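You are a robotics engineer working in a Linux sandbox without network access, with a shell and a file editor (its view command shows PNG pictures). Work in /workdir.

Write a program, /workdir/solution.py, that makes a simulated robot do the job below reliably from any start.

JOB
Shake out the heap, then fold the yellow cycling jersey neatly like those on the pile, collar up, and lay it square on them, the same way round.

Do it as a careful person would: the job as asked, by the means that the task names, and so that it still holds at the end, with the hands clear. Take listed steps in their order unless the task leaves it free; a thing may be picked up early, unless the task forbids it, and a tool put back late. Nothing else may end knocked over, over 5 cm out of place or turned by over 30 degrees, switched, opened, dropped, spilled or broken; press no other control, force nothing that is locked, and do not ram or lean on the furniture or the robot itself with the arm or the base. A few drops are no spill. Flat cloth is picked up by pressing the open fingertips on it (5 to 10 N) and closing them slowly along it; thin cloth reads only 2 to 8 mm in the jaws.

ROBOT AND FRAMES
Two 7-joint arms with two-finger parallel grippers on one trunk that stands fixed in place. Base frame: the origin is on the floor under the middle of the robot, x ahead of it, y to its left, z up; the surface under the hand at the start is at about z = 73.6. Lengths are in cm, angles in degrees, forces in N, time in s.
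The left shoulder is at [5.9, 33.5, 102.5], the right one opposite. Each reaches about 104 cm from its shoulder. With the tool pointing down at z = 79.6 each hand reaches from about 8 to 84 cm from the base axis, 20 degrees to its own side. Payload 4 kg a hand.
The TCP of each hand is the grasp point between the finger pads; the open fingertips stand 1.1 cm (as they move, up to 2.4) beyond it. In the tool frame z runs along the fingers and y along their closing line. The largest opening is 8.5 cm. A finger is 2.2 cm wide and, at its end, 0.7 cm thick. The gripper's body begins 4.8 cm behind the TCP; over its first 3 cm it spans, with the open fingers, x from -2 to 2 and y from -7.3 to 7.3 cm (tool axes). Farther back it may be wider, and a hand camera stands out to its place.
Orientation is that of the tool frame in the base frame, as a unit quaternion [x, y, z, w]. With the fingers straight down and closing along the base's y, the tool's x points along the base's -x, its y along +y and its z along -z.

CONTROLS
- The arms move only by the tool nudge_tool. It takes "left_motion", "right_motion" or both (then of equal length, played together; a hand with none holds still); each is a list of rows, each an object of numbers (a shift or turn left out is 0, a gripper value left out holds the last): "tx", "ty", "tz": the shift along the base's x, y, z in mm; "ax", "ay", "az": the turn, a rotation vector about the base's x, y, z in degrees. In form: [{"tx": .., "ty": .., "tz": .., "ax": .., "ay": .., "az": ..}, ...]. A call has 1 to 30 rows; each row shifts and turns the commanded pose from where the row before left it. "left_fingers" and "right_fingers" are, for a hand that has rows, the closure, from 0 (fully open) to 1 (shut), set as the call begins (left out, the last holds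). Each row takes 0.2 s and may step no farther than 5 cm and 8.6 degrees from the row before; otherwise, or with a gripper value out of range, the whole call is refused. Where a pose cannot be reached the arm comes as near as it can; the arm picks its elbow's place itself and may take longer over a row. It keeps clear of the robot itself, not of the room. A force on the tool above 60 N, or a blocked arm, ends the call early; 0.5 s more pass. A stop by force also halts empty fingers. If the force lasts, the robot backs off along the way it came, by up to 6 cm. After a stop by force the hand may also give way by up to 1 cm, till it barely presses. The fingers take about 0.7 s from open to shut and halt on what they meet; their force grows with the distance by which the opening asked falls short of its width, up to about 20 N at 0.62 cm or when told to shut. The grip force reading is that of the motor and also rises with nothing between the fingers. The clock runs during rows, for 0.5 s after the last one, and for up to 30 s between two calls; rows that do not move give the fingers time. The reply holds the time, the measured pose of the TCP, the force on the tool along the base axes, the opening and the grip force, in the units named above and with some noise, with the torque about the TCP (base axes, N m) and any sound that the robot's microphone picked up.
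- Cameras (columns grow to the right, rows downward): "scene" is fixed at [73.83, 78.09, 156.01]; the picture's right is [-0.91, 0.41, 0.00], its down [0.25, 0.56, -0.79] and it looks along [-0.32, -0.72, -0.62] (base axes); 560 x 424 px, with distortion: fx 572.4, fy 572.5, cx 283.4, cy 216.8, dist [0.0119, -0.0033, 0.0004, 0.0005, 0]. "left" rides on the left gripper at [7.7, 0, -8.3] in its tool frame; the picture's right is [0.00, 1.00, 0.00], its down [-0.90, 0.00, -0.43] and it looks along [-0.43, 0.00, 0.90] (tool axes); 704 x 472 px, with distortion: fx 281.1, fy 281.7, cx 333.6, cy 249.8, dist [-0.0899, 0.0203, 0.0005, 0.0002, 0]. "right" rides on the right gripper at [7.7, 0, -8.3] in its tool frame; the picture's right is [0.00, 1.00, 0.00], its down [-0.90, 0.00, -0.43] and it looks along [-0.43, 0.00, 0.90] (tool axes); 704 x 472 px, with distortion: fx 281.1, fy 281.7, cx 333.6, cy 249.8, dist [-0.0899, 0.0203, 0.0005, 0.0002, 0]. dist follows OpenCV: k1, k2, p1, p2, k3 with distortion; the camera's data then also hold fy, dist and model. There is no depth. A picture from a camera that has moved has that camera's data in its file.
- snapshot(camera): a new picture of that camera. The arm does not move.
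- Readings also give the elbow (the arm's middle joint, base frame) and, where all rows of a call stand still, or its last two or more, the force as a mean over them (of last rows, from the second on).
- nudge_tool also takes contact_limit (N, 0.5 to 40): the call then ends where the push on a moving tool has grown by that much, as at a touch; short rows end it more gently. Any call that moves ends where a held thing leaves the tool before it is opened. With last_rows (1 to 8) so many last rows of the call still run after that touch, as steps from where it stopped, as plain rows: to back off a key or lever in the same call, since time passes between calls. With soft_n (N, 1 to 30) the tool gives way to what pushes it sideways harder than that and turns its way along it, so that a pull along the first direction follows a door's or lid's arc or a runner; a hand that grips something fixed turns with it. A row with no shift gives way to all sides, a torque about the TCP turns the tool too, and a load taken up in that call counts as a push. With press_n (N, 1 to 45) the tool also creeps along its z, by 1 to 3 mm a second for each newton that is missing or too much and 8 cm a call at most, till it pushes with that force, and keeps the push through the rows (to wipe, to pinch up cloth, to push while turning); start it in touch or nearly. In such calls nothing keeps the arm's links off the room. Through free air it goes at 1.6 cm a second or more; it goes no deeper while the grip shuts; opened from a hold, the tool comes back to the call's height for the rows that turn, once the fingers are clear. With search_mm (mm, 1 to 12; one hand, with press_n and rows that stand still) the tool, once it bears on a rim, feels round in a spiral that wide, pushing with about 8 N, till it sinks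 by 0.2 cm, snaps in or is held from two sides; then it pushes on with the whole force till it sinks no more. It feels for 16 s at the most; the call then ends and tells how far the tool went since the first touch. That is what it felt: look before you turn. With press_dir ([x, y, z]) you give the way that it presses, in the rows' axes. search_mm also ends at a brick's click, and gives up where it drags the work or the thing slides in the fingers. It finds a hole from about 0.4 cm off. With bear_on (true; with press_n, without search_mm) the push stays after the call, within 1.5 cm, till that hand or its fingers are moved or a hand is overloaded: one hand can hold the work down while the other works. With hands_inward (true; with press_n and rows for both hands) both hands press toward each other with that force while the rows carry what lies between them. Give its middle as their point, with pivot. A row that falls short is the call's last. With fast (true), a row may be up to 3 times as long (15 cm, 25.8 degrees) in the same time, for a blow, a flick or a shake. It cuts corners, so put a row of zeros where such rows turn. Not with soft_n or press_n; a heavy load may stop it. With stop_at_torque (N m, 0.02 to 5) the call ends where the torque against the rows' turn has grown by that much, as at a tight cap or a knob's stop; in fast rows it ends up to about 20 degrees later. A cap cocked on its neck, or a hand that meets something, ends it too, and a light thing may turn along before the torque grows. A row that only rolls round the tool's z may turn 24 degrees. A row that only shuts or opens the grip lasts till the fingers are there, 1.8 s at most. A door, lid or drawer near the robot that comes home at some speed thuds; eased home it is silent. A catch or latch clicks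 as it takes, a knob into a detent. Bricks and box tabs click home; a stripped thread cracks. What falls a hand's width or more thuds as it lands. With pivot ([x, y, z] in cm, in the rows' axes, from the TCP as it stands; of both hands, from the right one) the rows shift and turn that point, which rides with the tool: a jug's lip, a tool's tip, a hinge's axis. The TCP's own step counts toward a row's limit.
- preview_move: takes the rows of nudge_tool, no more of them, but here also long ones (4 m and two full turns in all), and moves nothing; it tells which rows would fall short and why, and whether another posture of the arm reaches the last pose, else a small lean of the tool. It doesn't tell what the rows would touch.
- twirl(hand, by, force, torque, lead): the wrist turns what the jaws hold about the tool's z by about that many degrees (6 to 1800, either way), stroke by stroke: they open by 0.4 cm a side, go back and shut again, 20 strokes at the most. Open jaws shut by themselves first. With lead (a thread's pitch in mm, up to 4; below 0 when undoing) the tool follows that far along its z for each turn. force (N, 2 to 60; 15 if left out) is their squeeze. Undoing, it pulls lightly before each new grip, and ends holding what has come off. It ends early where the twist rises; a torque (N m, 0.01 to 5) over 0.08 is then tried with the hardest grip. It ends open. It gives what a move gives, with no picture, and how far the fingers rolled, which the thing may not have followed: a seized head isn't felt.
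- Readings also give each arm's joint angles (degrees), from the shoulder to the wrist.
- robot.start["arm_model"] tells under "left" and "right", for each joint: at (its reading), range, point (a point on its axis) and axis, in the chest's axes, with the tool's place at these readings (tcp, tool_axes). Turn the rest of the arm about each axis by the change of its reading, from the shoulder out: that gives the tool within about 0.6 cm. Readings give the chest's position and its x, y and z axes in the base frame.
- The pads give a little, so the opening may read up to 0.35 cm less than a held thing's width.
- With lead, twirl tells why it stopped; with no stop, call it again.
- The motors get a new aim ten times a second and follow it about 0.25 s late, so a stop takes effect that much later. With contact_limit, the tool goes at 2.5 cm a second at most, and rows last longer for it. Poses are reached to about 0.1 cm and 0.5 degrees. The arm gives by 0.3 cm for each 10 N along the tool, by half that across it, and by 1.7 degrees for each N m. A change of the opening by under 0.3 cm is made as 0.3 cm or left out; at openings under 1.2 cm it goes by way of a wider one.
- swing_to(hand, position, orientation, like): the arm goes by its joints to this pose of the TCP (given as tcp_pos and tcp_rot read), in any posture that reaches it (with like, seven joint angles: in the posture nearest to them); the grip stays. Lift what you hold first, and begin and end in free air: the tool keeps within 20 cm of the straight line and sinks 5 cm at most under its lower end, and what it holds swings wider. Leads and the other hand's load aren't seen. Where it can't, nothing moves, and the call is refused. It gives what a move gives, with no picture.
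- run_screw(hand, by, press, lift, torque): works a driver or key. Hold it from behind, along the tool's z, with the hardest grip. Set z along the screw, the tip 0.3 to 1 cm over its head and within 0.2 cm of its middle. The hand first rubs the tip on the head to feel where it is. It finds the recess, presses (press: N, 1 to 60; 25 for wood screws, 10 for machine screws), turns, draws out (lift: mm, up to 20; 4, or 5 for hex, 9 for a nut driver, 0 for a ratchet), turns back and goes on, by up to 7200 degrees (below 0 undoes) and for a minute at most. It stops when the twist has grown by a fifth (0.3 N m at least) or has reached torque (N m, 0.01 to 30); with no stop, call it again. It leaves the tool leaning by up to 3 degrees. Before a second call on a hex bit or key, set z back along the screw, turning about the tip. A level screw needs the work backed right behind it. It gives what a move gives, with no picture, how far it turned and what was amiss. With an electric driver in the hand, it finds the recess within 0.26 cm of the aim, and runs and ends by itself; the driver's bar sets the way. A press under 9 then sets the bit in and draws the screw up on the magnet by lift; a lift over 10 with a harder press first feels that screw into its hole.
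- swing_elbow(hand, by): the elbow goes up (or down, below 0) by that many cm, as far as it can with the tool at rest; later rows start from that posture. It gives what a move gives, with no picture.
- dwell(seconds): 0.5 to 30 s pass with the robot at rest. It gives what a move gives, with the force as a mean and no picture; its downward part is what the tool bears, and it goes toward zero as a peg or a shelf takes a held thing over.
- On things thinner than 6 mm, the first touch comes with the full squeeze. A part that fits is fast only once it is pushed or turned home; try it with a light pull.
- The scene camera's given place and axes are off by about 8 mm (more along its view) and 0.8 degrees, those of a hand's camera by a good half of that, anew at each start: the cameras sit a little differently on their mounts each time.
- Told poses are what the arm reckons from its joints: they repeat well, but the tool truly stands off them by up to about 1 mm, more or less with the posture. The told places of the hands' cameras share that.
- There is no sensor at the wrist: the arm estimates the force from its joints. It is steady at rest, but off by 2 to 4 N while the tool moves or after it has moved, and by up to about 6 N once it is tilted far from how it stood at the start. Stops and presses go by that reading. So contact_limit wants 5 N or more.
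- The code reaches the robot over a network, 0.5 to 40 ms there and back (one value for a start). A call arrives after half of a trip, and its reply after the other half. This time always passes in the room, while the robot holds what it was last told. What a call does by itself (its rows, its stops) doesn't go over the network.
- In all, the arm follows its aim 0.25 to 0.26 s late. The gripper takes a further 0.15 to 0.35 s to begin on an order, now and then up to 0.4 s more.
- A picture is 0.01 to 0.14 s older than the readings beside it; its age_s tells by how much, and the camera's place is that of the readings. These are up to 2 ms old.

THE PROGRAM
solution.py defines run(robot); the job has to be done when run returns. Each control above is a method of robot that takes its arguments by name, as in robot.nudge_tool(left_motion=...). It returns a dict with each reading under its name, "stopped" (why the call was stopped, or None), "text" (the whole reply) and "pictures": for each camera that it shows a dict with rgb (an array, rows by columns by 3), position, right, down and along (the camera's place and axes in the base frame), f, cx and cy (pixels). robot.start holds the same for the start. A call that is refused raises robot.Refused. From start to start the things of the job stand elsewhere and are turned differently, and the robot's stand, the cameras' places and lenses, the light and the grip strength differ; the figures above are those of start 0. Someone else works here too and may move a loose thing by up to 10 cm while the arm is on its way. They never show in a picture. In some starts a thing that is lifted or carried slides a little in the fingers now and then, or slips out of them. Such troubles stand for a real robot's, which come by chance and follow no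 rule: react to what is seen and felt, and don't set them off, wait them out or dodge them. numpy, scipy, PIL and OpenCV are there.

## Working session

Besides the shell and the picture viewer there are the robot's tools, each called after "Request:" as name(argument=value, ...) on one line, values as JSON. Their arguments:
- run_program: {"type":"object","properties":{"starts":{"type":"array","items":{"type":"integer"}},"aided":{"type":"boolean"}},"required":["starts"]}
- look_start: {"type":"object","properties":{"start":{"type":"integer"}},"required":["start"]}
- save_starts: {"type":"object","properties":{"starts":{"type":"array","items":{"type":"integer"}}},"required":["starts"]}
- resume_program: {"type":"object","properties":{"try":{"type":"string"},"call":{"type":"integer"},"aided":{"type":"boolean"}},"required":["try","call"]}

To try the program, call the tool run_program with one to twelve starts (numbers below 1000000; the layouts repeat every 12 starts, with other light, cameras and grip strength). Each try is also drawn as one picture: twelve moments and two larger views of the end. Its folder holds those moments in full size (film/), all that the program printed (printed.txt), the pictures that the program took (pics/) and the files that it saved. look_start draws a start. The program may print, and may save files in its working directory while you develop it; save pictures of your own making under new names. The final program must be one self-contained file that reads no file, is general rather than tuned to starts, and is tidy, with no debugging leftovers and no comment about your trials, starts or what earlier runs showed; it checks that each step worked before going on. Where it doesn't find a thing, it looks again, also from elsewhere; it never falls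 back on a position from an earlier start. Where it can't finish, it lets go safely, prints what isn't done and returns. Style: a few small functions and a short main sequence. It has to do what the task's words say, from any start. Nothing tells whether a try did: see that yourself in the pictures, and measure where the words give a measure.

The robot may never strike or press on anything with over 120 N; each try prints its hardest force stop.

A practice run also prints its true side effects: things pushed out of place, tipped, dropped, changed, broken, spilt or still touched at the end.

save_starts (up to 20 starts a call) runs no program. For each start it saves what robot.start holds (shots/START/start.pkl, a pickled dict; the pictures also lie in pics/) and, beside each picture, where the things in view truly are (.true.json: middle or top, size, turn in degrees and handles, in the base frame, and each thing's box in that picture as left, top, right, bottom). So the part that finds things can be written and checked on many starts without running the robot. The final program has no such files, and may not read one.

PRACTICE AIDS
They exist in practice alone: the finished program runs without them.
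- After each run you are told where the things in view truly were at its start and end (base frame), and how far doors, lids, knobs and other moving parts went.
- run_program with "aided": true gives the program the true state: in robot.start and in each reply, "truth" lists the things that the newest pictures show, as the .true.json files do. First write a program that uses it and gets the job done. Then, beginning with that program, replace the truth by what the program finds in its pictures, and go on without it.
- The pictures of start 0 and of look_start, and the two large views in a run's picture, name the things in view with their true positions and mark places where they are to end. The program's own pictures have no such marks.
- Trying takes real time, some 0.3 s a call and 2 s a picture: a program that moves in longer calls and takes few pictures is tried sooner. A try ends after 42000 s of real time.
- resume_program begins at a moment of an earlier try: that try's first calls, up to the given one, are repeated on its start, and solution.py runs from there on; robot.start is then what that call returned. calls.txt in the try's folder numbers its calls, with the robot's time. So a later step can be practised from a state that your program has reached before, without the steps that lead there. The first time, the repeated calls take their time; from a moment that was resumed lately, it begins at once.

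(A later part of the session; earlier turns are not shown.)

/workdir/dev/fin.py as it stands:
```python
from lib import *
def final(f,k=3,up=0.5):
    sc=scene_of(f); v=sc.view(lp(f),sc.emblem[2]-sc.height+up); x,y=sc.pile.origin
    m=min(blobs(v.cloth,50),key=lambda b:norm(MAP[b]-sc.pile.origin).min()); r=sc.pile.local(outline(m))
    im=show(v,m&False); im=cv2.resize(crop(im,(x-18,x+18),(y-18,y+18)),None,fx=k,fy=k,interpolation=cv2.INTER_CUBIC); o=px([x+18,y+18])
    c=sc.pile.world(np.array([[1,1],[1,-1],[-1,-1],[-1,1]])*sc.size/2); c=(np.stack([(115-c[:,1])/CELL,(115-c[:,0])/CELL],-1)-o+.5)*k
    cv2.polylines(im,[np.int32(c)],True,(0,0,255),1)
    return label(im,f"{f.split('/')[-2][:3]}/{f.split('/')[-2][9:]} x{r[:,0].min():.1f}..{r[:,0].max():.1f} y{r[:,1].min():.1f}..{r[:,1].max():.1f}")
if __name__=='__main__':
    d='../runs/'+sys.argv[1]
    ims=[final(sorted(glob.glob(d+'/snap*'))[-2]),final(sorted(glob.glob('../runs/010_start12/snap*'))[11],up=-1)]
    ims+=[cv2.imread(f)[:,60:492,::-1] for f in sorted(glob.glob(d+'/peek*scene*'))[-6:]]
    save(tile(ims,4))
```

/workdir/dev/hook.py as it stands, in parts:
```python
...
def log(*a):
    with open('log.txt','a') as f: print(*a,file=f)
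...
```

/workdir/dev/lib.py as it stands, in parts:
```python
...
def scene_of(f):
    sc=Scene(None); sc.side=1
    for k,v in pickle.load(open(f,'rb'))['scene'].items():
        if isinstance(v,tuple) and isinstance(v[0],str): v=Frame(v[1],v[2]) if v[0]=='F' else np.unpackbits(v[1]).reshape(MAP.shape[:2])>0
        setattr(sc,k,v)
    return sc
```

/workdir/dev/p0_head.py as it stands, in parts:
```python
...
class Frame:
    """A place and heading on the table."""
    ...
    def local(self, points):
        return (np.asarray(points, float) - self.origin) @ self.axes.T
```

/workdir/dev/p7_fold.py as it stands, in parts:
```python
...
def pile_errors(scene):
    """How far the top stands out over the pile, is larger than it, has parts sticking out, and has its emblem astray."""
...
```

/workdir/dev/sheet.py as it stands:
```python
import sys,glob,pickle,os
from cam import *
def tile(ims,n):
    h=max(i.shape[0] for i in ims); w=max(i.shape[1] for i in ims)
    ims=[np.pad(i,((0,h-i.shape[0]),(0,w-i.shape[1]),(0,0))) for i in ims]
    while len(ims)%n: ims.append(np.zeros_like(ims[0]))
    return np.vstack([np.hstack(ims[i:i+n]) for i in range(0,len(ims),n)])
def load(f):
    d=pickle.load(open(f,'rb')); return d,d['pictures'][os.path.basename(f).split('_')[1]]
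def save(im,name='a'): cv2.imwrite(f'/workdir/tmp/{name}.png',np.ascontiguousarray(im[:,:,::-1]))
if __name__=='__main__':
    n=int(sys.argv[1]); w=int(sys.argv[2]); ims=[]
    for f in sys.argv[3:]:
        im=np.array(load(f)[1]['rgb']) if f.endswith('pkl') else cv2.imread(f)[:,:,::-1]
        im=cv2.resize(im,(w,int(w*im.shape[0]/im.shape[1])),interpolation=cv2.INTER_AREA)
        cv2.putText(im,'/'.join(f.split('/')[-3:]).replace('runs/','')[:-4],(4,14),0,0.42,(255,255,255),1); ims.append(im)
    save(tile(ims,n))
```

```bash
cd /workdir/dev; cat p7_fold.py p8_main.py hook.py build.sh dig.sh
```

```text
# ---------------------------------------------------------------- folding

def fold_grip(scene, at, toward, run, tilt, arc, slant=0.0):
    """A grip on an edge that folds it over, that far along the bearing `toward`; the jaws close `slant` off it."""
    path = []
    for share in np.linspace(0, 1, 7)[1:]:
        back, up = run / 2 * direction(180 * share)
        place = np.r_[at + (run / 2 - back) * direction(toward), scene.height + arc * up + 2.25 * np.sqrt(share)]
        path.append((place, -2 * slant * share, -tilt * share ** VAR.get("power", 1 + bool(slant)) * direction(toward)))
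    return grip(np.r_[at, scene.height], toward + slant, path, hinge=direction(toward + 90))


def take_hold(scene, sight, choose, **options):
    """Pinch the jersey in the way that choose makes of a sight; after a miss, look anew and bite deeper."""
    for deeper in (0, 0.3, 0.7, 1.2):
        way = choose(sight, deeper)
        if pinch(scene, way, sight, **options):
            return way
        sight = scene.look()
    raise Setback("the jersey could not be pinched")


def side_way(scene, side, creased, sight, deeper):
    """Hem corner and sleeve of one side, each with one finger on the table, go over onto the back."""
    body, ring, length = measure_body(sight.mask, scene.edge.angle, creased)
    width = scene.size[1] + sum(scene.size[1] / 2 - abs(rim(ring, 1, other, -length / 2)) for other in creased)

    def edge_grip(along, spare):
        out = min(abs(rim(ring, 1, side, along)) - 0.45, 1.05 * scene.size[1]) - deeper
        run = max(2 * (out - spare) - width, 2)
        return fold_grip(scene, body.world([along, side * out]), body.angle - 90 * side, run, 50, 0.67)

    corner = rim(ring, 0, 1, side * 0.65 * scene.size[1]) - max(body.origin[0] - FARTHEST_WORK, 0)
    hem, sleeve = edge_grip(corner - 2.2, 1.55), edge_grip(-0.73 * length, 1.9)
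    way = plan([hem, sleeve], 4.0)
    lean = next(slope(way.stations[0][hand][1]) for hand in HANDS if way.holds[hand] is sleeve)
    return plan([hem, edge_grip(-0.73 * length, 1.45 + 0.03 * max(lean - 10, 0))], 4.0)


def crease_error(scene, sight, creased):
    """How far the creased sides stray from the width of the pile."""
    _, ring, length = measure_body(sight.mask, scene.edge.angle, creased)
    return max(abs(side * rim(ring, 1, side, along) - scene.size[1] / 2)
               for side in creased for along in np.linspace(-3, 6 - length, 30))


def fold_sides(scene, sight):
    """Fold both sides, sleeves and all, onto the back."""
    creased = []
    for side in (1, -1):
        way = take_hold(scene, sight, partial(side_way, scene, side, creased))
        carry(scene.arms, way.stations[1:], step=3)
        let_go(scene.arms, HANDS, 2.5)
        creased.append(side)
        sight = scene.look()
        if crease_error(scene, sight, creased) > VAR["crease"]:
            raise Setback("a side is not folded straight")
    return sight


def half_way(scene, sight, deeper):
    """Both shoulders go over onto the hem."""
    spare, arc, tilt = VAR["half"]
    body, ring, length = measure_body(sight.mask, scene.edge.angle, (1, -1))
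    grips = []
    for side in (1, -1):
        across = rim(ring, 1, side, 6 - length) - side * 1.7
        along = rim(ring, 0, -1, across) + 2.0 + deeper
        grips.append(fold_grip(scene, body.world([along, across]), body.angle, -length - 2 * along - spare, tilt, arc, -25 * side))
    return plan(grips, 3.6)


def packet_errors(scene, sight):
    """How far the folded jersey is off the pile's size, how far anything sticks out, and how far off its emblem is."""
    packet, size = fit_rectangle(sight.mask, scene.edge.angle)
    emblem = np.inf if sight.emblem is None else norm(packet.local(sight.emblem) - scene.pile.local(scene.emblem[:2]))
    return np.array([abs(size - scene.size - [0.9, 0.4]).max(), sticks_out(sight.mask), emblem])


def fold_in_half(scene, sight):
    """Fold the collar end over onto the hem, which brings collar and emblem to the top."""
    way = take_hold(scene, sight, partial(half_way, scene), thickness=0.9, least=0.19)
    carry(scene.arms, way.stations[1:], step=3.5)
    peek(scene.arms, HANDS)
    if VAR["stroke"]:
        stroke_over(scene.arms, VAR["stroke"] * scene.edge.axes[0])
    let_go(scene.arms, HANDS, 2.5)
    scene.jersey_at = scene.jersey_at + scene.size[0] / 2 * scene.edge.axes[0]
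    sight = scene.look(1.2)
    if (packet_errors(scene, sight) > VAR["packet"]).any():
        raise Setback("the folded jersey is not neat")
    return sight


# ---------------------------------------------------------------- onto the pile

def stack_way(scene, sight, deeper):
    """The folded jersey is lifted by both sides of its collar end, hangs, and is trailed onto the pile."""
    opening, outside, depth, dip = VAR["stack"]
    packet, size = fit_rectangle(sight.mask, scene.edge.angle)
    ring, along = packet.local(outline(sight.mask)), size[0] / 2 - depth
    if sight.emblem is not None:
        along = min(along, packet.local(sight.emblem)[0] + 12.3)
    reach = size[0] / 2 + along
    turn, top, grips = wrap(scene.pile.angle - packet.angle), scene.emblem[2] + 0.8, []
    for side in (1, -1):
        across = rim(ring, 1, side, along) - side * (opening / 2 - outside + deeper)
        held = across - 0.3 * side
        path = [(np.r_[packet.world([along - back * reach, held]), level + up * reach], 0, [lean, -side * dip] @ packet.axes)
                for back, up, level, lean in ((0.33, 0.42, scene.height, 0), (0.5, 0.85, scene.height, 25), (0.7, 1.3, top, 25))]
        path += [(np.r_[scene.pile.world([along + 0.3 - back * reach, held]), top + up * reach], turn,
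                  [25 * min(up, 1), -side * max(38 - 70 * up, dip)] @ scene.pile.axes)
                 for back, up in VAR["lay"]]
        grips.append(grip(np.r_[packet.world([along, across]), scene.height], packet.angle - 90 * side, path,
                          dip=dip, hinge=packet.axes[0]))
    return plan(grips, min(opening + 2 * deeper, FULL_OPENING))


def pile_errors(scene):
    """How far the top stands out over the pile, is larger than it, has parts sticking out, and has its emblem astray."""
    view, pile = scene.view_pile(1.5)
    emblem = find_print(view.ink, pile)
    if emblem is None:
        return np.full(4, np.inf)
    ring = scene.pile.local(outline(pile))
    return np.array([(abs(ring) - scene.size / 2).max(), (np.ptp(ring, axis=0) - scene.size).max(),
                     sticks_out(pile), norm(emblem - scene.emblem[:2])])


def stack(scene, sight):
    """Lay the folded jersey square on the pile."""
    if not scene.measure_pile():
        raise Setback("the top of the pile is not to be seen")
    way = take_hold(scene, sight, partial(stack_way, scene), thickness=1.0, least=0.35)
    carry(scene.arms, way.stations[1:2], step=2.5)
    peek(scene.arms, HANDS)
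    carry(scene.arms, way.stations[2:5], step=3.5)
    scene.jersey_at = scene.pile.origin
    carry(scene.arms, way.stations[5:], step=2.5)
    peek(scene.arms)
    let_go(scene.arms, HANDS, 3)
    if (pile_errors(scene) > VAR["pile"]).any() or VAR.pop("spoil", 0):
        raise Setback("the jersey does not lie square on the pile")


# ---------------------------------------------------------------- after a setback

def put_down(scene):
    """Lift whatever the hands still hold, lower it onto the work place, and let go."""
    arms = scene.arms
    start = arms.shifted([hand for hand in HANDS if arms.is_shut(hand)] or HANDS)
    held = [start[hand][0] for hand in start if arms.holds(hand)]
    if held:
        scene.jersey_at = work_place(scene).world([17, 0])
        across, lowest = scene.jersey_at - np.mean(held, 0)[:2], min(position[2] for position, _ in start.values())
        arms.follow([shifted(start, np.r_[share * across, scene.height + height - lowest])
                     for share, height in ((0.2, 42), (1, 42), (1, 9))])
    let_go(arms, list(start), FULL_OPENING)


def take_off_pile(scene):
    """Pull the jersey off the pile if it was laid there or hides the pile's emblem."""
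    laid = norm(scene.jersey_at - scene.pile.origin) < 1
    for share in (0, 0.6, 1):
        view, cloth = scene.view_pile(0)
        if not cloth.any() or not laid and find_emblem(view, scene.emblem[:2]) is not None:
            return
        spot = scene.pile.world(share * unit(scene.pile.local(MAP[cloth]).mean(0)) * (scene.size / 2 - 3))
        if draw_out(scene, None, np.r_[spot, scene.emblem[2]], scene.edge.axes[0], thickness=2):
            return


def clear_hands(arms):
    arms.follow([arms.shifted(HANDS)], opening=FULL_OPENING)
    arms.travel(parked())


# ---------------------------------------------------------------- the job

def fold_and_stack(scene):
    for attempt in range(VAR.get("attempts", MOST_ATTEMPTS)):
        try:
            if attempt:
                take_off_pile(scene)
                VAR["shakes"] = VAR["shakes2"]
            sight = spread(scene)
            sight = fold_sides(scene, sight)
            sight = fold_in_half(scene, sight)
            return stack(scene, sight)
        except Setback as setback:
            print("Setback:", setback)
            put_down(scene)
    raise Unfinished("every attempt had a setback")


def run(robot):
    scene = Scene(Arms(robot))
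    try:
        scene.survey()
        fold_and_stack(scene)
        print("The jersey is folded and lies on the pile.")
    except (Unfinished, Setback, robot.Refused) as reason:
        print("Not done: the jersey does not lie neatly folded on the pile;", reason)
    with suppress(Setback):
        clear_hands(scene.arms)


# ---- development hooks
import time as _time, pickle as _pickle, traceback as _tb
_T0=_time.time(); _SC=[]; _P=[]
def log(*a):
    with open('log.txt','a') as f: print(*a,file=f)
def _things(r):
    t=r.get('truth'); return (t['things'] if isinstance(t,dict) else t) or []
def _state(sc):
    return {k:(('F',v.origin,v.angle) if isinstance(v,Frame) else ('B',np.packbits(v)) if isinstance(v,np.ndarray) and v.dtype==bool else v) for k,v in vars(sc).items() if k!='arms'}
class _Proxy:
    def __init__(s,robot): s.r=robot; s.start=robot.start; s.Refused=robot.Refused; s.n=0
    def __getattr__(s,name):
        def f(**kw):
            try: r=getattr(s.r,name)(**kw)
            except s.Refused as e: log('  REFUSED',name,kw.get('hand'),np.round(kw.get('position',0)),str(e)[:160]); raise
            s.n+=1
            if name=='snapshot':
                c=kw['camera']
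                _pickle.dump({**r,'pictures':{c:r['pictures'][c]},'scene':_state(_SC[-1]) if _SC else None},open(f'snap{s.n:03d}_{c}_.pkl','wb'))
                log(f'  #{s.n} snap {c}',*[(t['own_corners'],t['neck'],t['lies_open'],t['top_z']) for t in _things(r) if 'own_corners' in t])
            else:
                log(f"  #{s.n} [{_time.time()-_T0:.0f}s t={r.get('time_s')}] {name}",{k:(len(v) if 'motion' in k else v) for k,v in kw.items() if k not in('position','orientation','like','press_dir')},'STOP '+r['stopped'][:110] if r.get('stopped') else '',*[f"\n      {h}: {r[h+'_tcp_pos']} w={r[h+'_gripper_width']} F={r[h+'_ft_force']} q={np.round(r[h+'_joint angles']).astype(int).tolist()}" for h in HANDS if h+'_motion' in kw or kw.get('hand')==h])
            return r
        return f
def _wrap(name):
    f=globals()[name]
    def g(*a,**k):
        log('>',name,f'(after #{_P[0].n})')
        try: r=f(*a,**k)
        except Exception as e: log('! ',name,repr(e)[:200]); raise
        if name=='plan': log('   cost',round(r.cost),{h:np.round(x.at[:2],1).tolist() for h,x in r.holds.items()})
        if 'error' in name or name in('lies_flat','left_behind'): log('   =',name,np.round(r*1.0,1))
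        return r
    globals()[name]=g
for _n in 'free_sleeves plan draw_out open_out lay_by_hem spread side_way fold_in_half stack put_down take_off_pile crease_error packet_errors pile_errors lies_flat left_behind pull_taut stack_way'.split():
    if _n in globals(): _wrap(_n)
_init=Scene.__init__
def _i(s,*a): _init(s,*a); _SC.append(s)
Scene.__init__=_i
_run=run
def peek(arms,cams=('scene','left','right')):
    for c in cams:
        r=_P[0].r.snapshot(camera=c); _P[0].n+=1
        cv2.imwrite(f'peek{_P[0].n:03d}_{c}.jpg',np.asarray(r['pictures'][c]['rgb'],np.uint8)[:,:,::-1])
    log(f'  #{_P[0].n} peek',*[(t['own_corners'],t['neck'],t['lies_open'],t['top_z']) for t in _things(r) if 'own_corners' in t])
_hm=has_moved
def has_moved(*a):
    r=_hm(*a)
    if r: log('MOVED')
    return r and not VAR.get('ignore_moves')
VAR={}
def run(robot):
    if 'variant' in globals(): VAR.update(variant(robot)); log('VAR',VAR)
    _P.append(_Proxy(robot))
    try:
        _run(_P[0])
        if 'after' in globals(): after(_SC[-1])
    except Exception: log(_tb.format_exc()); print(_tb.format_exc().splitlines()[-1])
#!/bin/bash
cd /workdir/dev; cat p[0-9]_*.py "$@" hook.py > ../solution.py; python3 -c "exec(open('../solution.py').read())"; date
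for d in $(ls -d ../runs/$1_start* | sort -V); do echo -n "${d##*start}: "; grep "^> \|^   = \|^! \|MOVED\|REFUSED\|Error" $d/log.txt | grep -v "plan\|> .*_error\|> lies\|> spread" | sed 's/ (after #/@/; s/)$//; s/^> //; s/^ *= [a-z_]* /=/; s/REFUSED.*/REF/; s/^! .*Setback(/!/' | cut -c1-40 | tr '\n' ' '; grep -o "^  #[0-9]* \[[0-9]*s" $d/log.txt | tail -1; done
```

Request:
run_program(starts=[12,13,14,15,16,17,18,19,20,21,22,23], aided=true)

```text
start 12: the simulator could not run this start; take another

start 13: the simulator could not run this start; take another

start 14: the simulator could not run this start; take another

start 15: the simulator could not run this start; take another

start 16: the simulator could not run this start; take another

start 17: the simulator could not run this start; take another

start 18: the simulator could not run this start; take another

start 19: the simulator could not run this start; take another

start 20: the simulator could not run this start; take another

start 21: the simulator could not run this start; take another

start 22: the simulator could not run this start; take another

start 23: the simulator could not run this start; take another
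```

```bash
cd /workdir; ls runs | tail -15; df -h /workdir /tmp; du -sh runs; free -g; nproc; uptime; python3 -c "exec(open('solution.py').read()); print('ok')"
```

```text
019_start37
019_start38
019_start39
020_start0
020_start1
020_start10
020_start11
020_start2
020_start3
020_start4
020_start5
020_start6
020_start7
020_start8
020_start9
Filesystem      Size  Used Avail Use% Mounted on
/dev/vda        252G   11G   71G  13% /
/dev/vda        252G   11G   71G  13% /
8.5G	runs
               total        used        free      shared  buff/cache   available
Mem:               3           0           3           0           0           3
Swap:              0           0           0
2
 19:57:32 up 17:27,  0 users,  load average: 0.66, 0.86, 0.38
ok
```

Request:
run_program(starts=[24,25,26,27,28,29,30,31,32,33,34,35], aided=true)

```text
start 24: the program ran to its end; ended at 498 s after 213 calls; force stops 0; side effects: none; picture: runs/022_start24/film.png
truly, at the start (base frame, cm): yellow cycling jersey middle [53.4, 10.8, 77.1], its own corners (two of the hem, then the upper outer ends) [[54.0, 4.3, 73.7], [50.9, 10.6, 73.7], [57.4, 20.7, 73.7], [57.8, 12.1, 73.7]], the middle of its top edge [55.9, 11.7, 81.2], 17% lying open; folded yellow jersey middle [50.5, -21.5, 76.7], turned -86.0 degrees; folded yellow jersey middle [51.4, -20.9, 74.6], turned -89.0 degrees
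truly, at the end (base frame, cm): yellow cycling jersey middle [51.7, 17.5, 75.1], its own corners (two of the hem, then the upper outer ends) [[58.4, 40.2, 74.3], [50.1, 39.9, 74.5], [48.8, 15.9, 73.7], [49.7, 24.2, 73.7]], the middle of its top edge [57.2, 3.8, 73.7], 32% lying open
Setback: the jersey does not lie square on the pile
Setback: the jersey would not lie flat
Not done: the jersey does not lie neatly folded on the pile; every attempt had a setback

start 25: the program ran to its end; ended at 250 s after 95 calls; force stops 0; side effects: none; picture: runs/022_start25/film.png
truly, at the start (base frame, cm): yellow cycling jersey middle [60.5, 2.0, 77.5], its own corners (two of the hem, then the upper outer ends) [[65.4, -2.2, 74.2], [58.9, 0.1, 74.2], [56.5, 11.9, 74.2], [62.8, 5.9, 74.1]], the middle of its top edge [61.7, 4.4, 81.6], 17% lying open; folded yellow jersey middle [49.8, -29.1, 77.1], turned -90.0 degrees; folded yellow jersey middle [50.7, -29.0, 75.0], turned -92.0 degrees
truly, at the end (base frame, cm): yellow cycling jersey middle [50.0, 14.5, 77.1], its own corners (two of the hem, then the upper outer ends) [[68.4, 5.8, 75.0], [42.8, 15.7, 74.2], [47.9, 9.1, 79.3], [57.3, 14.5, 74.5]], the middle of its top edge [55.2, 19.0, 74.2], 21% lying open
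Setback: the cloth slipped out of the jaws
Setback: the jersey would not lie flat
Not done: the jersey does not lie neatly folded on the pile; every attempt had a setback

start 26: the program ran to its end; ended at 499 s after 211 calls; force stops 0; side effects: none; picture: runs/022_start26/film.png
truly, at the start (base frame, cm): yellow cycling jersey middle [65.1, -15.5, 77.4], its own corners (two of the hem, then the upper outer ends) [[67.7, -21.4, 74.1], [62.8, -16.5, 74.1], [65.7, -4.9, 74.1], [68.8, -12.9, 74.0]], the middle of its top edge [67.2, -13.8, 81.6], 17% lying open; folded yellow jersey middle [62.6, -40.8, 77.1], turned -95.0 degrees; folded yellow jersey middle [63.5, -40.5, 75.0], turned -98.0 degrees
truly, at the end (base frame, cm): yellow cycling jersey middle [59.6, -0.5, 75.4], its own corners (two of the hem, then the upper outer ends) [[61.6, 23.2, 75.1], [50.0, 19.3, 74.1], [59.9, 1.7, 74.0], [64.9, 2.7, 74.2]], the middle of its top edge [57.2, -10.5, 74.9], 35% lying open
Setback: the jersey does not lie square on the pile
Setback: the jersey would not lie flat
Not done: the jersey does not lie neatly folded on the pile; every attempt had a setback

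start 27: the program ran to its end; ended at 515 s after 216 calls; force stops 0; side effects: none; picture: runs/022_start27/film.png
truly, at the start (base frame, cm): yellow cycling jersey middle [62.7, 18.5, 77.7], its own corners (two of the hem, then the upper outer ends) [[66.5, 13.2, 74.4], [60.7, 17.1, 74.4], [61.2, 29.0, 74.4], [65.9, 21.8, 74.3]], the middle of its top edge [64.4, 20.6, 81.8], 17% lying open; folded yellow jersey middle [48.0, -8.3, 77.3], turned -94.0 degrees; folded yellow jersey middle [48.9, -8.3, 75.2], turned -96.0 degrees
truly, at the end (base frame, cm): yellow cycling jersey middle [52.3, 29.1, 75.7], its own corners (two of the hem, then the upper outer ends) [[63.6, 49.3, 75.2], [38.3, 49.1, 74.4], [53.2, 32.0, 74.3], [59.4, 31.2, 74.5]], the middle of its top edge [55.5, 15.1, 74.4], 40% lying open
Setback: the jersey does not lie square on the pile
Setback: the jersey would not lie flat
Not done: the jersey does not lie neatly folded on the pile; every attempt had a setback

start 28: the program ran to its end; ended at 467 s after 192 calls; force stops 0; side effects: none; picture: runs/022_start28/film.png
truly, at the start (base frame, cm): yellow cycling jersey middle [58.0, 5.3, 76.9], its own corners (two of the hem, then the upper outer ends) [[62.9, 1.0, 73.5], [56.4, 3.4, 73.5], [54.3, 15.2, 73.5], [60.4, 9.2, 73.4]], the middle of its top edge [59.3, 7.7, 81.0], 17% lying open; folded yellow jersey middle [54.5, -20.7, 76.5], turned -89.0 degrees; folded yellow jersey middle [55.4, -20.8, 74.4], turned -91.0 degrees
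truly, at the end (base frame, cm): yellow cycling jersey middle [50.8, 16.8, 74.9], its own corners (two of the hem, then the upper outer ends) [[52.0, 42.3, 74.3], [48.9, 36.7, 73.5], [55.4, 6.6, 76.2], [53.5, 22.1, 73.5]], the middle of its top edge [50.9, 4.2, 74.2], 32% lying open
Setback: the jersey does not lie square on the pile
Setback: the jersey would not lie flat
Not done: the jersey does not lie neatly folded on the pile; every attempt had a setback

start 29: the program ran to its end; ended at 505 s after 212 calls; force stops 0; side effects: none; picture: runs/022_start29/film.png
truly, at the start (base frame, cm): yellow cycling jersey middle [53.8, 15.2, 78.2], its own corners (two of the hem, then the upper outer ends) [[58.3, 10.5, 74.8], [52.0, 13.5, 74.8], [50.9, 25.4, 74.8], [56.5, 18.8, 74.8]], the middle of its top edge [55.3, 17.5, 82.3], 17% lying open; folded yellow jersey middle [48.3, -15.5, 77.8], turned -98.0 degrees; folded yellow jersey middle [49.3, -15.9, 75.7], turned -100.0 degrees
truly, at the end (base frame, cm): yellow cycling jersey middle [51.8, 24.1, 76.3], its own corners (two of the hem, then the upper outer ends) [[61.4, 46.4, 74.9], [47.7, 48.1, 75.9], [47.0, 22.3, 74.8], [52.4, 28.2, 74.8]], the middle of its top edge [56.6, 6.9, 75.0], 34% lying open
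Setback: the jersey does not lie square on the pile
Setback: the jersey would not lie flat
Not done: the jersey does not lie neatly folded on the pile; every attempt had a setback

start 30: the program ran to its end; ended at 503 s after 213 calls; force stops 0; side effects: none; picture: runs/022_start30/film.png
truly, at the start (base frame, cm): yellow cycling jersey middle [55.8, 7.6, 77.2], its own corners (two of the hem, then the upper outer ends) [[56.9, 1.2, 73.8], [53.4, 7.1, 73.8], [59.1, 17.7, 73.8], [60.1, 9.1, 73.8]], the middle of its top edge [58.2, 8.7, 81.3], 17% lying open; folded yellow jersey middle [54.1, -21.9, 76.8], turned -107.0 degrees; folded yellow jersey middle [55.0, -22.4, 74.7], turned -109.0 degrees
truly, at the end (base frame, cm): yellow cycling jersey middle [53.3, 16.2, 75.2], its own corners (two of the hem, then the upper outer ends) [[59.3, 41.1, 74.5], [53.7, 37.2, 73.8], [53.0, 3.7, 76.4], [56.4, 21.3, 73.8]], the middle of its top edge [53.3, 1.5, 74.1], 33% lying open
Setback: the jersey does not lie square on the pile
Setback: the jersey would not lie flat
Not done: the jersey does not lie neatly folded on the pile; every attempt had a setback

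start 31: the program ran to its end; ended at 493 s after 213 calls; force stops 0; side effects: none; picture: runs/022_start31/film.png
truly, at the start (base frame, cm): yellow cycling jersey middle [55.6, -24.4, 78.4], its own corners (two of the hem, then the upper outer ends) [[59.9, -29.3, 75.0], [53.8, -26.1, 75.0], [53.2, -14.1, 75.0], [58.5, -20.9, 75.0]], the middle of its top edge [57.2, -22.2, 82.5], 17% lying open; folded yellow jersey middle [44.7, -49.1, 78.0], turned -99.0 degrees; folded yellow jersey middle [45.7, -49.3, 75.9], turned -102.0 degrees
truly, at the end (base frame, cm): yellow cycling jersey middle [43.2, -0.7, 76.4], its own corners (two of the hem, then the upper outer ends) [[53.6, 21.4, 75.8], [34.3, 22.9, 75.5], [38.8, 1.7, 75.7], [49.1, -3.8, 75.0]], the middle of its top edge [46.5, -12.7, 76.1], 39% lying open
Setback: the jersey does not lie square on the pile
Setback: the jersey would not lie flat
Not done: the jersey does not lie neatly folded on the pile; every attempt had a setback

start 32: the program ran to its end; ended at 466 s after 194 calls; force stops 0; side effects: none; picture: runs/022_start32/film.png
truly, at the start (base frame, cm): yellow cycling jersey middle [55.3, 1.6, 76.5], its own corners (two of the hem, then the upper outer ends) [[59.4, -3.4, 73.2], [53.4, 0.1, 73.2], [53.1, 12.0, 73.2], [58.2, 5.1, 73.1]], the middle of its top edge [56.8, 3.8, 80.6], 17% lying open; folded yellow jersey middle [43.0, -25.5, 76.1], turned -94.0 degrees; folded yellow jersey middle [44.0, -25.0, 74.0], turned -97.0 degrees
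truly, at the end (base frame, cm): yellow cycling jersey middle [48.2, 10.6, 74.6], its own corners (two of the hem, then the upper outer ends) [[58.9, 32.7, 74.1], [44.8, 34.3, 74.0], [48.2, 11.4, 73.1], [51.2, 15.2, 73.2]], the middle of its top edge [46.3, -2.8, 74.5], 35% lying open
Setback: the jersey does not lie square on the pile
Setback: the jersey would not lie flat
Not done: the jersey does not lie neatly folded on the pile; every attempt had a setback

start 33: the program ran to its end; ended at 490 s after 210 calls; force stops 0; side effects: none; picture: runs/022_start33/film.png
truly, at the start (base frame, cm): yellow cycling jersey middle [54.8, -1.1, 78.4], its own corners (two of the hem, then the upper outer ends) [[57.1, -7.2, 75.1], [52.5, -2.0, 75.1], [56.0, 9.4, 75.1], [58.7, 1.3, 75.0]], the middle of its top edge [57.0, 0.4, 82.5], 17% lying open; folded yellow jersey middle [46.4, -30.0, 78.0], turned -101.0 degrees; folded yellow jersey middle [47.4, -30.4, 76.0], turned -103.0 degrees
truly, at the end (base frame, cm): yellow cycling jersey middle [48.6, 8.5, 76.5], its own corners (two of the hem, then the upper outer ends) [[59.2, 28.1, 75.1], [42.3, 31.1, 76.4], [48.4, 11.7, 75.0], [50.0, 12.9, 75.4]], the middle of its top edge [49.5, -2.8, 76.6], 35% lying open
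Setback: the jersey does not lie square on the pile
Setback: the jersey would not lie flat
Not done: the jersey does not lie neatly folded on the pile; every attempt had a setback

start 34: the program ran to its end; ended at 488 s after 211 calls; force stops 0; side effects: none; picture: runs/022_start34/film.png
truly, at the start (base frame, cm): yellow cycling jersey middle [53.2, -7.3, 76.9], its own corners (two of the hem, then the upper outer ends) [[56.6, -12.8, 73.5], [51.1, -8.5, 73.5], [52.6, 3.3, 73.5], [56.7, -4.3, 73.5]], the middle of its top edge [55.1, -5.4, 81.0], 17% lying open; folded yellow jersey middle [42.4, -32.1, 76.5], turned -99.0 degrees; folded yellow jersey middle [43.3, -32.5, 74.4], turned -102.0 degrees
truly, at the end (base frame, cm): yellow cycling jersey middle [46.4, -0.8, 76.1], its own corners (two of the hem, then the upper outer ends) [[45.1, 4.0, 73.5], [41.9, 6.6, 73.5], [42.7, -0.5, 76.1], [49.0, 1.8, 76.6]], the middle of its top edge [45.5, -10.1, 73.5], 24% lying open
Setback: the jersey does not lie square on the pile
Setback: the jersey would not lie flat
Not done: the jersey does not lie neatly folded on the pile; every attempt had a setback

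start 35: the program ran to its end; ended at 495 s after 213 calls; force stops 0; side effects: none; picture: runs/022_start35/film.png
truly, at the start (base frame, cm): yellow cycling jersey middle [54.0, -13.8, 78.5], its own corners (two of the hem, then the upper outer ends) [[56.6, -19.7, 75.1], [51.8, -14.7, 75.1], [54.8, -3.2, 75.1], [57.8, -11.2, 75.1]], the middle of its top edge [56.2, -12.1, 82.6], 17% lying open; folded yellow jersey middle [46.3, -38.0, 78.1], turned -94.0 degrees; folded yellow jersey middle [47.2, -37.7, 76.0], turned -97.0 degrees
truly, at the end (base frame, cm): yellow cycling jersey middle [41.2, -7.1, 78.0], its own corners (two of the hem, then the upper outer ends) [[45.8, -2.2, 75.1], [37.9, -0.5, 75.1], [40.0, -3.6, 78.6], [44.0, -6.9, 79.8]], the middle of its top edge [40.3, -14.2, 75.1], 21% lying open
Setback: the jersey does not lie square on the pile
Setback: the jersey would not lie flat
Not done: the jersey does not lie neatly folded on the pile; every attempt had a setback
```

```bash
cd /workdir/dev; bash dig.sh 022; cat ends.py t29.py
```

```text
24: draw_out@33 open_out@49 pull_taut@58 open_out@70 pull_taut@78 lay_by_hem@89 =1.0 side_way@106 =0.5 side_way@122 =1.3 fold_in_half@139 =[1.2 0.3 0.4] stack@159 stack_way@162 =[2.1 3.3 0.9 0.1] !'the jersey does not lie square on the  put_down@186 take_off_pile@189 draw_out@192 !'the jersey would not lie flat' put_down@208   #213 [2814s
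25: draw_out@33 open_out@49 pull_taut@58 open_out@69 pull_taut@77 !'the cloth slipped out of the jaws' !'the cloth slipped out of the jaws' !'the cloth slipped out of the jaws' put_down@79 take_off_pile@82 !'the jersey would not lie flat' put_down@90   #95 [1492s
26: draw_out@33 open_out@49 pull_taut@57 open_out@69 pull_taut@77 lay_by_hem@89 =1.0 side_way@107 =0.2 side_way@123 =0.5 fold_in_half@139 =[0.4 0.6 0.4] stack@159 stack_way@162 =[1.2 2.2 0.6 0.9] !'the jersey does not lie square on the  put_down@183 take_off_pile@186 draw_out@189 !'the jersey would not lie flat' put_down@206   #211 [3013s
27: draw_out@33 open_out@49 pull_taut@58 open_out@70 pull_taut@78 lay_by_hem@90 =1.0 side_way@108 =0.7 side_way@125 =0.7 fold_in_half@141 =[0.2 0.4 0.4] stack@162 stack_way@165 =[2.4 2.4 0.9 1.9] !'the jersey does not lie square on the  put_down@189 take_off_pile@192 draw_out@195 !'the jersey would not lie flat' put_down@211   #216 [3086s
28: draw_out@33 open_out@49 pull_taut@57 lay_by_hem@69 =1.0 side_way@88 =1.0 side_way@103 =0.6 fold_in_half@119 =[0.3 0.9 0.3] stack@138 stack_way@141 =[1.7 2.  0.7 1.5] !'the jersey does not lie square on the  put_down@164 take_off_pile@167 draw_out@170 !'the jersey would not lie flat' put_down@187   #192 [2674s
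29: draw_out@33 open_out@49 pull_taut@57 open_out@69 pull_taut@77 lay_by_hem@89 =1.0 side_way@106 =0.5 side_way@122 =0.5 fold_in_half@140 =[0.4 0.5 0.8] stack@160 stack_way@163 =[2.5 3.4 1.4 1.8] !'the jersey does not lie square on the  put_down@185 take_off_pile@188 draw_out@191 !'the jersey would not lie flat' put_down@207   #212 [2869s
30: draw_out@33 open_out@49 pull_taut@57 open_out@68 pull_taut@76 lay_by_hem@87 =1.0 side_way@104 =0.2 side_way@121 =0.7 fold_in_half@137 =[1.  0.9 0.3] stack@157 stack_way@160 =[2.  2.3 0.6 1.8] !'the jersey does not lie square on the  put_down@185 take_off_pile@188 draw_out@191 !'the jersey would not lie flat' put_down@208   #213 [2943s
31: draw_out@35 open_out@51 pull_taut@59 open_out@70 pull_taut@78 lay_by_hem@89 =1.0 side_way@106 =0.4 side_way@121 =0.7 fold_in_half@141 =[0.4 1.1 0.8] stack@163 stack_way@166 =[1.3 2.  0.8 1.1] !'the jersey does not lie square on the  put_down@188 take_off_pile@191 draw_out@194 !'the jersey would not lie flat' put_down@208   #213 [2831s
32: draw_out@33 open_out@49 pull_taut@57 lay_by_hem@68 =1.0 side_way@85   REF =0.8 side_way@104 =0.9 fold_in_half@120 =[0.9 0.5 0.5] stack@141 stack_way@144 =[1.2 1.1 0.4 0.8] !'the jersey does not lie square on the  put_down@166 take_off_pile@169 draw_out@172 !'the jersey would not lie flat' put_down@188   #193 [2630s
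33: draw_out@33 open_out@49 pull_taut@57 open_out@68 pull_taut@76 lay_by_hem@87 =1.0 side_way@104 =0.2 side_way@120 =1.3 fold_in_half@136 =[1.2 0.4 1.7] stack@157 stack_way@160 =[0.8 1.1 0.2 1.8] !'the jersey does not lie square on the  put_down@183 take_off_pile@186 draw_out@189 !'the jersey would not lie flat' put_down@205   #210 [3025s
34: draw_out@33 open_out@49 pull_taut@57 open_out@68 pull_taut@76 lay_by_hem@87 =1.0 side_way@104 =0.7 side_way@120 =1.0 fold_in_half@137 =[0.2 0.4 1.2] stack@158 stack_way@161 =[0.9 1.9 0.3 1.6] !'the jersey does not lie square on the  put_down@184 take_off_pile@187 draw_out@190 !'the jersey would not lie flat' put_down@206   #211 [2991s
35: draw_out@33 open_out@49 pull_taut@58 open_out@69 pull_taut@78 lay_by_hem@89 =1.0 side_way@106 =0.4 side_way@123 =0.9 fold_in_half@139 =[1.2 1.1 1.2] stack@161 stack_way@164 =[1.6 3.2 0.8 1.3] !'the jersey does not lie square on the  put_down@185 take_off_pile@188 draw_out@191 !'the jersey would not lie flat' put_down@208   #213 [2763s
"""ends.py RUN [starts]: final top view and film end for each start"""
from lib import *
from fin import final
run=sys.argv[1]; ds=sorted(glob.glob(f'../runs/{run}_start*'),key=lambda d:int(d.split('start')[1])); ims=[]; S=int(os.environ.get('S',400))
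if len(sys.argv)>2: ds=[d for d in ds if d.split('start')[1] in sys.argv[2:]]
for d in ds:
    f=sorted(glob.glob(d+'/snap*'))[-1]; sc=scene_of(f); T=pickle.load(open(f,'rb')).get('truth') or []
    t=[t for t in T if 'neck' in t]; p=sorted([x for x in T if x['name'].startswith('folded')],key=lambda x:-x['centre'][2])
    if t:
        t=t[0]; fr=Frame(p[0]['centre'][:2],p[0]['yaw']+90) if p else sc.pile
        print(d[-7:],'corners',fr.local(np.array(t['corners'])[:,:2]).round(1).tolist(),'neck',fr.local(t['neck'][:2]).round(1),'top',round(t['top_z']-sc.height-4.2,1),t['lies_open'])
    ims.append(cv2.resize(final(f,up=1.5),(S,S),interpolation=cv2.INTER_AREA))
    im=cv2.imread(sorted(glob.glob(d+'/film/*'))[-1])[:,:,::-1]; r,g,b=np.moveaxis(im.astype(float),-1,0)
    m=ndimage.binary_opening((g-b>0.55*g)&(g>0.72*r)&(g>60),iterations=3); l,n=ndimage.label(m); c=ndimage.center_of_mass(l==np.argmax(np.bincount(l.ravel())[1:])+1) if n else (200,320)
    ims.append(cv2.resize(cv2.getRectSubPix(np.ascontiguousarray(im),(230,230),(c[1],c[0])),(S,S),interpolation=cv2.INTER_CUBIC))
save(tile(ims,int(os.environ.get('C',4))))
from lib import *
import lib,re
from stages import before
d=sys.argv[1]; t=open(d+'/log.txt').read(); lib.VAR=V=eval(re.search(r'VAR (.*)',t)[1]); V['half']=(V['half']+(0,))[:4]
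if 'packet_errors' not in t: sys.exit()
tr=lambda g:[x for x in pickle.load(open(g,'rb')).get('truth') or [] if 'neck' in x][0]
n,sc,si,f=before(d,['fold_in_half'])[0]; body,ring,L=measure_body(si.mask,sc.edge.angle,(1,-1)); w=half_way(sc,si,0)
seg=t[t.index('> fold_in_half'):t.index('> packet_errors')]; seg=seg[seg.rindex("fingers': 1.0"):]
W=re.findall(r'w=(\S+)',seg)[2:4]; P=[np.array(eval(p)) for p in re.findall(r': (\[.*?\]) w=',seg)[:4]]
drift=[body.axes@(p-st[h][0])[:2] for p,(st,h) in zip(P,product((w.stations[0],w.stations[-1]),HANDS))]
n,sc2,si2,f2=before(d,['packet_errors'])[0]; r2=body.local(outline(si2.mask)); fr,size=fit_rectangle(si2.mask,sc.edge.angle)
F=lambda v:'['+' '.join(f'{x:4.1f}' for x in np.ravel(v))+']'; I=lambda v:'['+' '.join(f'{x:3.0f}' for x in np.ravel(v))+']'
s=f"{d[8:11]}/{d[17:]:2} w={W} tilt={I([np.degrees(np.arcsin(r.apply(UP)[:2]@body.axes.T)) for p,r in w.stations[-1].values()])} fold R-L={rim(r2,0,-1,-7)-rim(r2,0,-1,7):4.1f} hem R-L={rim(r2,0,1,-7)-rim(r2,0,1,7)-rim(ring,0,1,-7)+rim(ring,0,1,7):4.1f} neck={body.local(tr(f2)['neck'][:2])[1]:4.1f} emb={body.local(si2.emblem)[1]:4.1f} rot={wrap(fr.angle-body.angle):4.1f} dx={F([x[0] for x in drift])} W={np.mean([rim(ring,1,1,-k*L)-rim(ring,1,-1,-k*L) for k in (.1,.3,.5,.7,.85)]):.1f}/{size[1]:.1f}"
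if 'pile_errors' in t:
    g=sorted(glob.glob(d+'/snap*'))[-1]; sc3=scene_of(g); v=sc3.view(lp(g),sc3.emblem[2]-sc3.height+1.5); m=min(blobs(v.cloth,50),key=lambda b:norm(MAP[b]-sc3.pile.origin).min())
    e=sc3.pile.local(find_print(v.ink,m)); nk=sc3.pile.local(tr(g)['neck'][:2]); w=stack_way(sc3,si2,0)
    s+=f"/{fit_rectangle(m,sc3.pile.angle)[1][1]:.1f} || emb {F(fr.local(si2.emblem))}>{F(e)} neck {fr.local(tr(f2)['neck'][:2])[1]:4.1f}>{nk[1]:4.1f} lean {I([np.degrees(np.arcsin(r.apply(UP)[:2]@ax[0])) for st,ax in ((w.stations[0],fr.axes),(w.stations[-1],sc3.pile.axes)) for p,r in st.values()])} lay{len(V['lay'])}"
print(s)
```

```bash
cd /workdir/dev; cat lib.py fin.py; cat >> lib.py <<'E'

def pile_snap(d,k=0):
    import re
    m=re.findall(r'> pile_errors.*?#(\d+) snap (\w+)',open(d+'/log.txt').read(),re.S)
    return f'{d}/snap{int(m[k][0]):03d}_{m[k][1]}_.pkl' if m else None
E
sed -i "s/V\['half'\]=(V\['half'\]+(0,))\[:4\]/V['half']=V['half'][:3]/; s/g=sorted(glob.glob(d+'\/snap\*'))\[-1\]/g=pile_snap(d)/" t29.py
cat > ends2.py <<'E'
from lib import *
from fin import final
run=sys.argv[1]; ds=sorted(glob.glob(f'../runs/{run}_start*'),key=lambda d:int(d.split('start')[1])); ims=[]; S=int(os.environ.get('S',400))
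if len(sys.argv)>2: ds=[d for d in ds if d.split('start')[1] in sys.argv[2:]]
for d in ds:
    f=pile_snap(d)
    if not f: continue
    sc=scene_of(f); T=pickle.load(open(f,'rb')).get('truth') or []
    t=[t for t in T if 'neck' in t]; p=sorted([x for x in T if x['name'].startswith('folded')],key=lambda x:-x['centre'][2])
    if t:
        t=t[0]; fr=Frame(p[0]['centre'][:2],p[0]['yaw']+90) if p else sc.pile
        print(d[-7:],'corners',fr.local(np.array(t['corners'])[:,:2]).round(1).tolist(),'neck',fr.local(t['neck'][:2]).round(1),'top',round(t['top_z']-sc.height-4.2,1),t['lies_open'],len(p))
    ims.append(cv2.resize(final(f,up=1.5),(S,S),interpolation=cv2.INTER_AREA))
save(tile(ims,int(os.environ.get('C',4))))
E
python3 ends2.py 022; ls -d ../runs/022_start* | xargs -P2 -n1 python3 t29.py
```

```text
import os,glob,pickle,json,sys,time
for f in sorted(glob.glob('/workdir/dev/p[0-9]_*.py')): exec(compile(open(f).read(),f,'exec'))
from sheet import tile,save
def lp(f):
    d=pickle.load(open(f,'rb')); h=os.path.basename(f).split('_')[1]
    return take_picture(d,h)
def truth(s):
    import data
    return data.start(s%12)[1:]
def px(p): p=np.asarray(p); return np.stack([(115-p[...,1])/CELL,(115-p[...,0])/CELL],-1).round().astype(np.int32)
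def show(v,*masks):
    im=np.uint8(np.clip(v.rgb,0,255)*np.where(v.seen,1,.3)[...,None]).copy()
    for m,c in zip(masks or (v.cloth,),((255,0,0),(0,0,255),(0,255,255),(255,255,255))):
        cv2.drawContours(im,cv2.findContours(np.uint8(m),cv2.RETR_LIST,1)[0],-1,c,1)
    return im
def crop(im,x,y): a=px([x[1],y[1]]); b=px([x[0],y[0]]); return im[max(a[1],0):b[1],max(a[0],0):b[0]].copy()
def label(im,t): cv2.putText(im,str(t),(3,13),0,0.45,(255,255,255),1); return im
Z6=np.zeros(6)
_fj=Scene.find_jersey
def _fj2(s,p,a):
    r=_fj(s,p,a)
    if r: r.views=[s.view(q,a) for q in p]
    return r
def _memo(f):
    C={}
    def g(p,h,m):
        k=(id(p),h,m.tobytes())
        if k not in C:
            if len(C)>6: C.clear()
            C[k]=(p,f(p,h,m))
        return C[k][1]
    return g
top_view=_memo(top_view); Scene.find_jersey=_fj2
def scene_of(f):
    sc=Scene(None); sc.side=1
    for k,v in pickle.load(open(f,'rb'))['scene'].items():
        if isinstance(v,tuple) and isinstance(v[0],str): v=Frame(v[1],v[2]) if v[0]=='F' else np.unpackbits(v[1]).reshape(MAP.shape[:2])>0
        setattr(sc,k,v)
    return sc
from lib import *
def final(f,k=3,up=0.5):
    sc=scene_of(f); v=sc.view(lp(f),sc.emblem[2]-sc.height+up); x,y=sc.pile.origin
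    m=min(blobs(v.cloth,50),key=lambda b:norm(MAP[b]-sc.pile.origin).min()); r=sc.pile.local(outline(m))
    im=show(v,m&False); im=cv2.resize(crop(im,(x-18,x+18),(y-18,y+18)),None,fx=k,fy=k,interpolation=cv2.INTER_CUBIC); o=px([x+18,y+18])
    c=sc.pile.world(np.array([[1,1],[1,-1],[-1,-1],[-1,1]])*sc.size/2); c=(np.stack([(115-c[:,1])/CELL,(115-c[:,0])/CELL],-1)-o+.5)*k
    cv2.polylines(im,[np.int32(c)],True,(0,0,255),1)
    return label(im,f"{f.split('/')[-2][:3]}/{f.split('/')[-2][9:]} x{r[:,0].min():.1f}..{r[:,0].max():.1f} y{r[:,1].min():.1f}..{r[:,1].max():.1f}")
if __name__=='__main__':
    d='../runs/'+sys.argv[1]
    ims=[final(sorted(glob.glob(d+'/snap*'))[-2]),final(sorted(glob.glob('../runs/010_start12/snap*'))[11],up=-1)]
    ims+=[cv2.imread(f)[:,60:492,::-1] for f in sorted(glob.glob(d+'/peek*scene*'))[-6:]]
    save(tile(ims,4))
start24 corners [[-11.1, 10.6], [-10.2, -11.7], [11.1, -10.2], [11.1, 9.7]] neck [9.2 0.6] top 3.9 0.29 2
start26 corners [[-11.6, 10.4], [-11.8, -10.9], [11.3, -10.0], [10.6, 10.8]] neck [ 9.6 -0.7] top 3.4 0.28 2
start27 corners [[-11.5, 8.4], [-10.1, -12.7], [10.9, -8.7], [10.9, 9.5]] neck [ 8.8 -0.2] top 4.5 0.26 2
start28 corners [[-10.6, -11.4], [11.8, -9.3], [11.5, 9.9], [-12.1, 9.1]] neck [8.8 0.2] top 3.7 0.27 2
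start29 corners [[-10.4, -12.6], [8.9, -10.6], [10.9, 9.5], [-11.9, 8.7]] neck [8.  0.4] top 4.2 0.28 2
start30 corners [[-11.0, -11.7], [9.9, -10.2], [10.2, 9.9], [-11.2, 9.5]] neck [9. 1.] top 4.6 0.28 2
start31 corners [[-10.4, -11.1], [11.8, -10.3], [11.9, 10.5], [-10.8, 9.9]] neck [ 8.3 -0.6] top 3.9 0.29 2
start32 corners [[-10.3, 10.6], [-12.0, -9.8], [11.1, -9.4], [11.4, 9.4]] neck [ 9.6 -0.1] top 4.1 0.27 2
start33 corners [[-11.6, -10.1], [11.4, -9.7], [12.0, 8.8], [-10.7, 10.1]] neck [ 8.8 -1.1] top 4.3 0.27 2
start34 corners [[-11.9, -10.2], [11.8, -10.4], [11.5, 10.2], [-11.6, 9.8]] neck [ 8.2 -0. ] top 4.2 0.29 2
start35 corners [[-11.1, 11.9], [-12.4, -10.2], [10.6, -10.8], [11.0, 10.9]] neck [7.4 0.1] top 4.7 0.31 2
022/24 w=['0.26', '0.35'] tilt=[ 12  -0  24  17] fold R-L= 0.6 hem R-L= 0.5 neck= 0.4 emb= 0.2 rot= 1.4 dx=[ 0.2  0.2 -0.2 -0.2] W=22.0/22.3/23.9 || emb [-5.2  1.0]>[-5.3  0.5] neck  0.8> 1.0 lean [ 10  35  10  29] lay6
022/26 w=['0.31', '0.36'] tilt=[ 31  -8  22  15] fold R-L=-0.8 hem R-L=-0.4 neck= 0.1 emb= 0.6 rot=-0.8 dx=[ 0.3  0.2 -0.4 -0.2] W=20.6/21.0/22.0 || emb [-5.1  0.1]>[-5.5 -0.2] neck -0.2>-0.3 lean [ 35  25  32  25] lay6
022/27 w=['0.27', '0.3'] tilt=[  6  -6  29  28] fold R-L=-0.0 hem R-L= 0.8 neck=-0.2 emb= 0.6 rot= 1.2 dx=[ 0.2  0.2 -0.2 -0.1] W=20.7/21.0/20.6 || emb [-5.5  0.5]>[-5.2 -1.3] neck -0.6> 0.2 lean [ 10  55   9  25] lay6
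022/28 w=['0.21', '0.31'] tilt=[ 11  -8  33  24] fold R-L= 1.1 hem R-L= 0.6 neck= 0.1 emb=-0.1 rot= 1.6 dx=[ 0.2  0.3 -0.2 -0.3] W=20.4/20.9/21.1 || emb [-5.2  0.2]>[-5.7 -1.0] neck  0.0> 0.3 lean [  5  45   6  38] lay6
022/29 w=['0.24', '0.48'] tilt=[  6  -0  23  23] fold R-L= 0.8 hem R-L= 1.5 neck= 0.7 emb=-0.2 rot= 2.5 dx=[ 0.2  0.2 -0.2 -0.2] W=21.2/21.8/23.1 || emb [-5.9  0.1]>[-6.1 -0.9] neck  0.3> 0.9 lean [  5  40   5  26] lay6
022/30 w=['0.2', '0.4'] tilt=[ 12   1  22  25] fold R-L= 1.1 hem R-L= 0.4 neck= 0.6 emb=-0.3 rot= 2.0 dx=[ 0.2  0.3 -0.2 -0.3] W=21.0/21.3/21.6 || emb [-5.0  0.3]>[-5.4 -1.3] neck  0.7> 1.2 lean [ 15  35  16  28] lay6
022/31 w=['0.23', '0.35'] tilt=[-13 -17   0   0] fold R-L= 1.0 hem R-L= 0.4 neck=-1.0 emb= 0.0 rot= 1.9 dx=[ 0.2  0.2 -0.1 -0.2] W=20.0/20.5/20.7 || emb [-6.0  0.3]>[-5.7 -0.4] neck -1.2>-0.3 lean [  0  -0  13  -0] lay6
022/32 w=['0.61', '0.45'] tilt=[  7  -5  11  13] fold R-L= 0.5 hem R-L=-0.0 neck= 0.2 emb= 0.2 rot=-0.2 dx=[ 0.2  0.1 -0.2 -0.1] W=19.7/19.9/20.8 || emb [-4.6  0.6]>[-5.3 -0.2] neck  0.6> 0.3 lean [  5  10   4   8] lay6
022/33 w=['0.19', '0.36'] tilt=[  6   0   4  24] fold R-L= 0.5 hem R-L= 0.2 neck=-0.2 emb=-0.4 rot= 0.9 dx=[ 0.3  0.1 -0.2 -0.1] W=19.3/19.4/20.1 || emb [-5.7 -1.0]>[-5.5 -1.2] neck -1.1>-0.7 lean [  5  15   7  16] lay6
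022/34 w=['0.21', '0.32'] tilt=[  2 -18   5  12] fold R-L= 0.4 hem R-L=-0.2 neck= 0.2 emb= 0.3 rot= 0.8 dx=[ 0.3  0.2 -0.3 -0.2] W=20.9/21.6/22.0 || emb [-6.2  0.1]>[-6.4 -0.4] neck -0.3> 0.5 lean [  0   5   1   5] lay6
022/35 w=['0.15', '0.43'] tilt=[ -5 -12  -6   6] fold R-L= 0.6 hem R-L= 1.3 neck=-0.2 emb=-0.4 rot= 3.0 dx=[ 0.1  0.1  0.0 -0.1] W=21.3/22.3/23.2 || emb [-6.3  0.4]>[-6.4  0.8] neck -0.0> 0.5 lean [ -0   0   4   2] lay6
```

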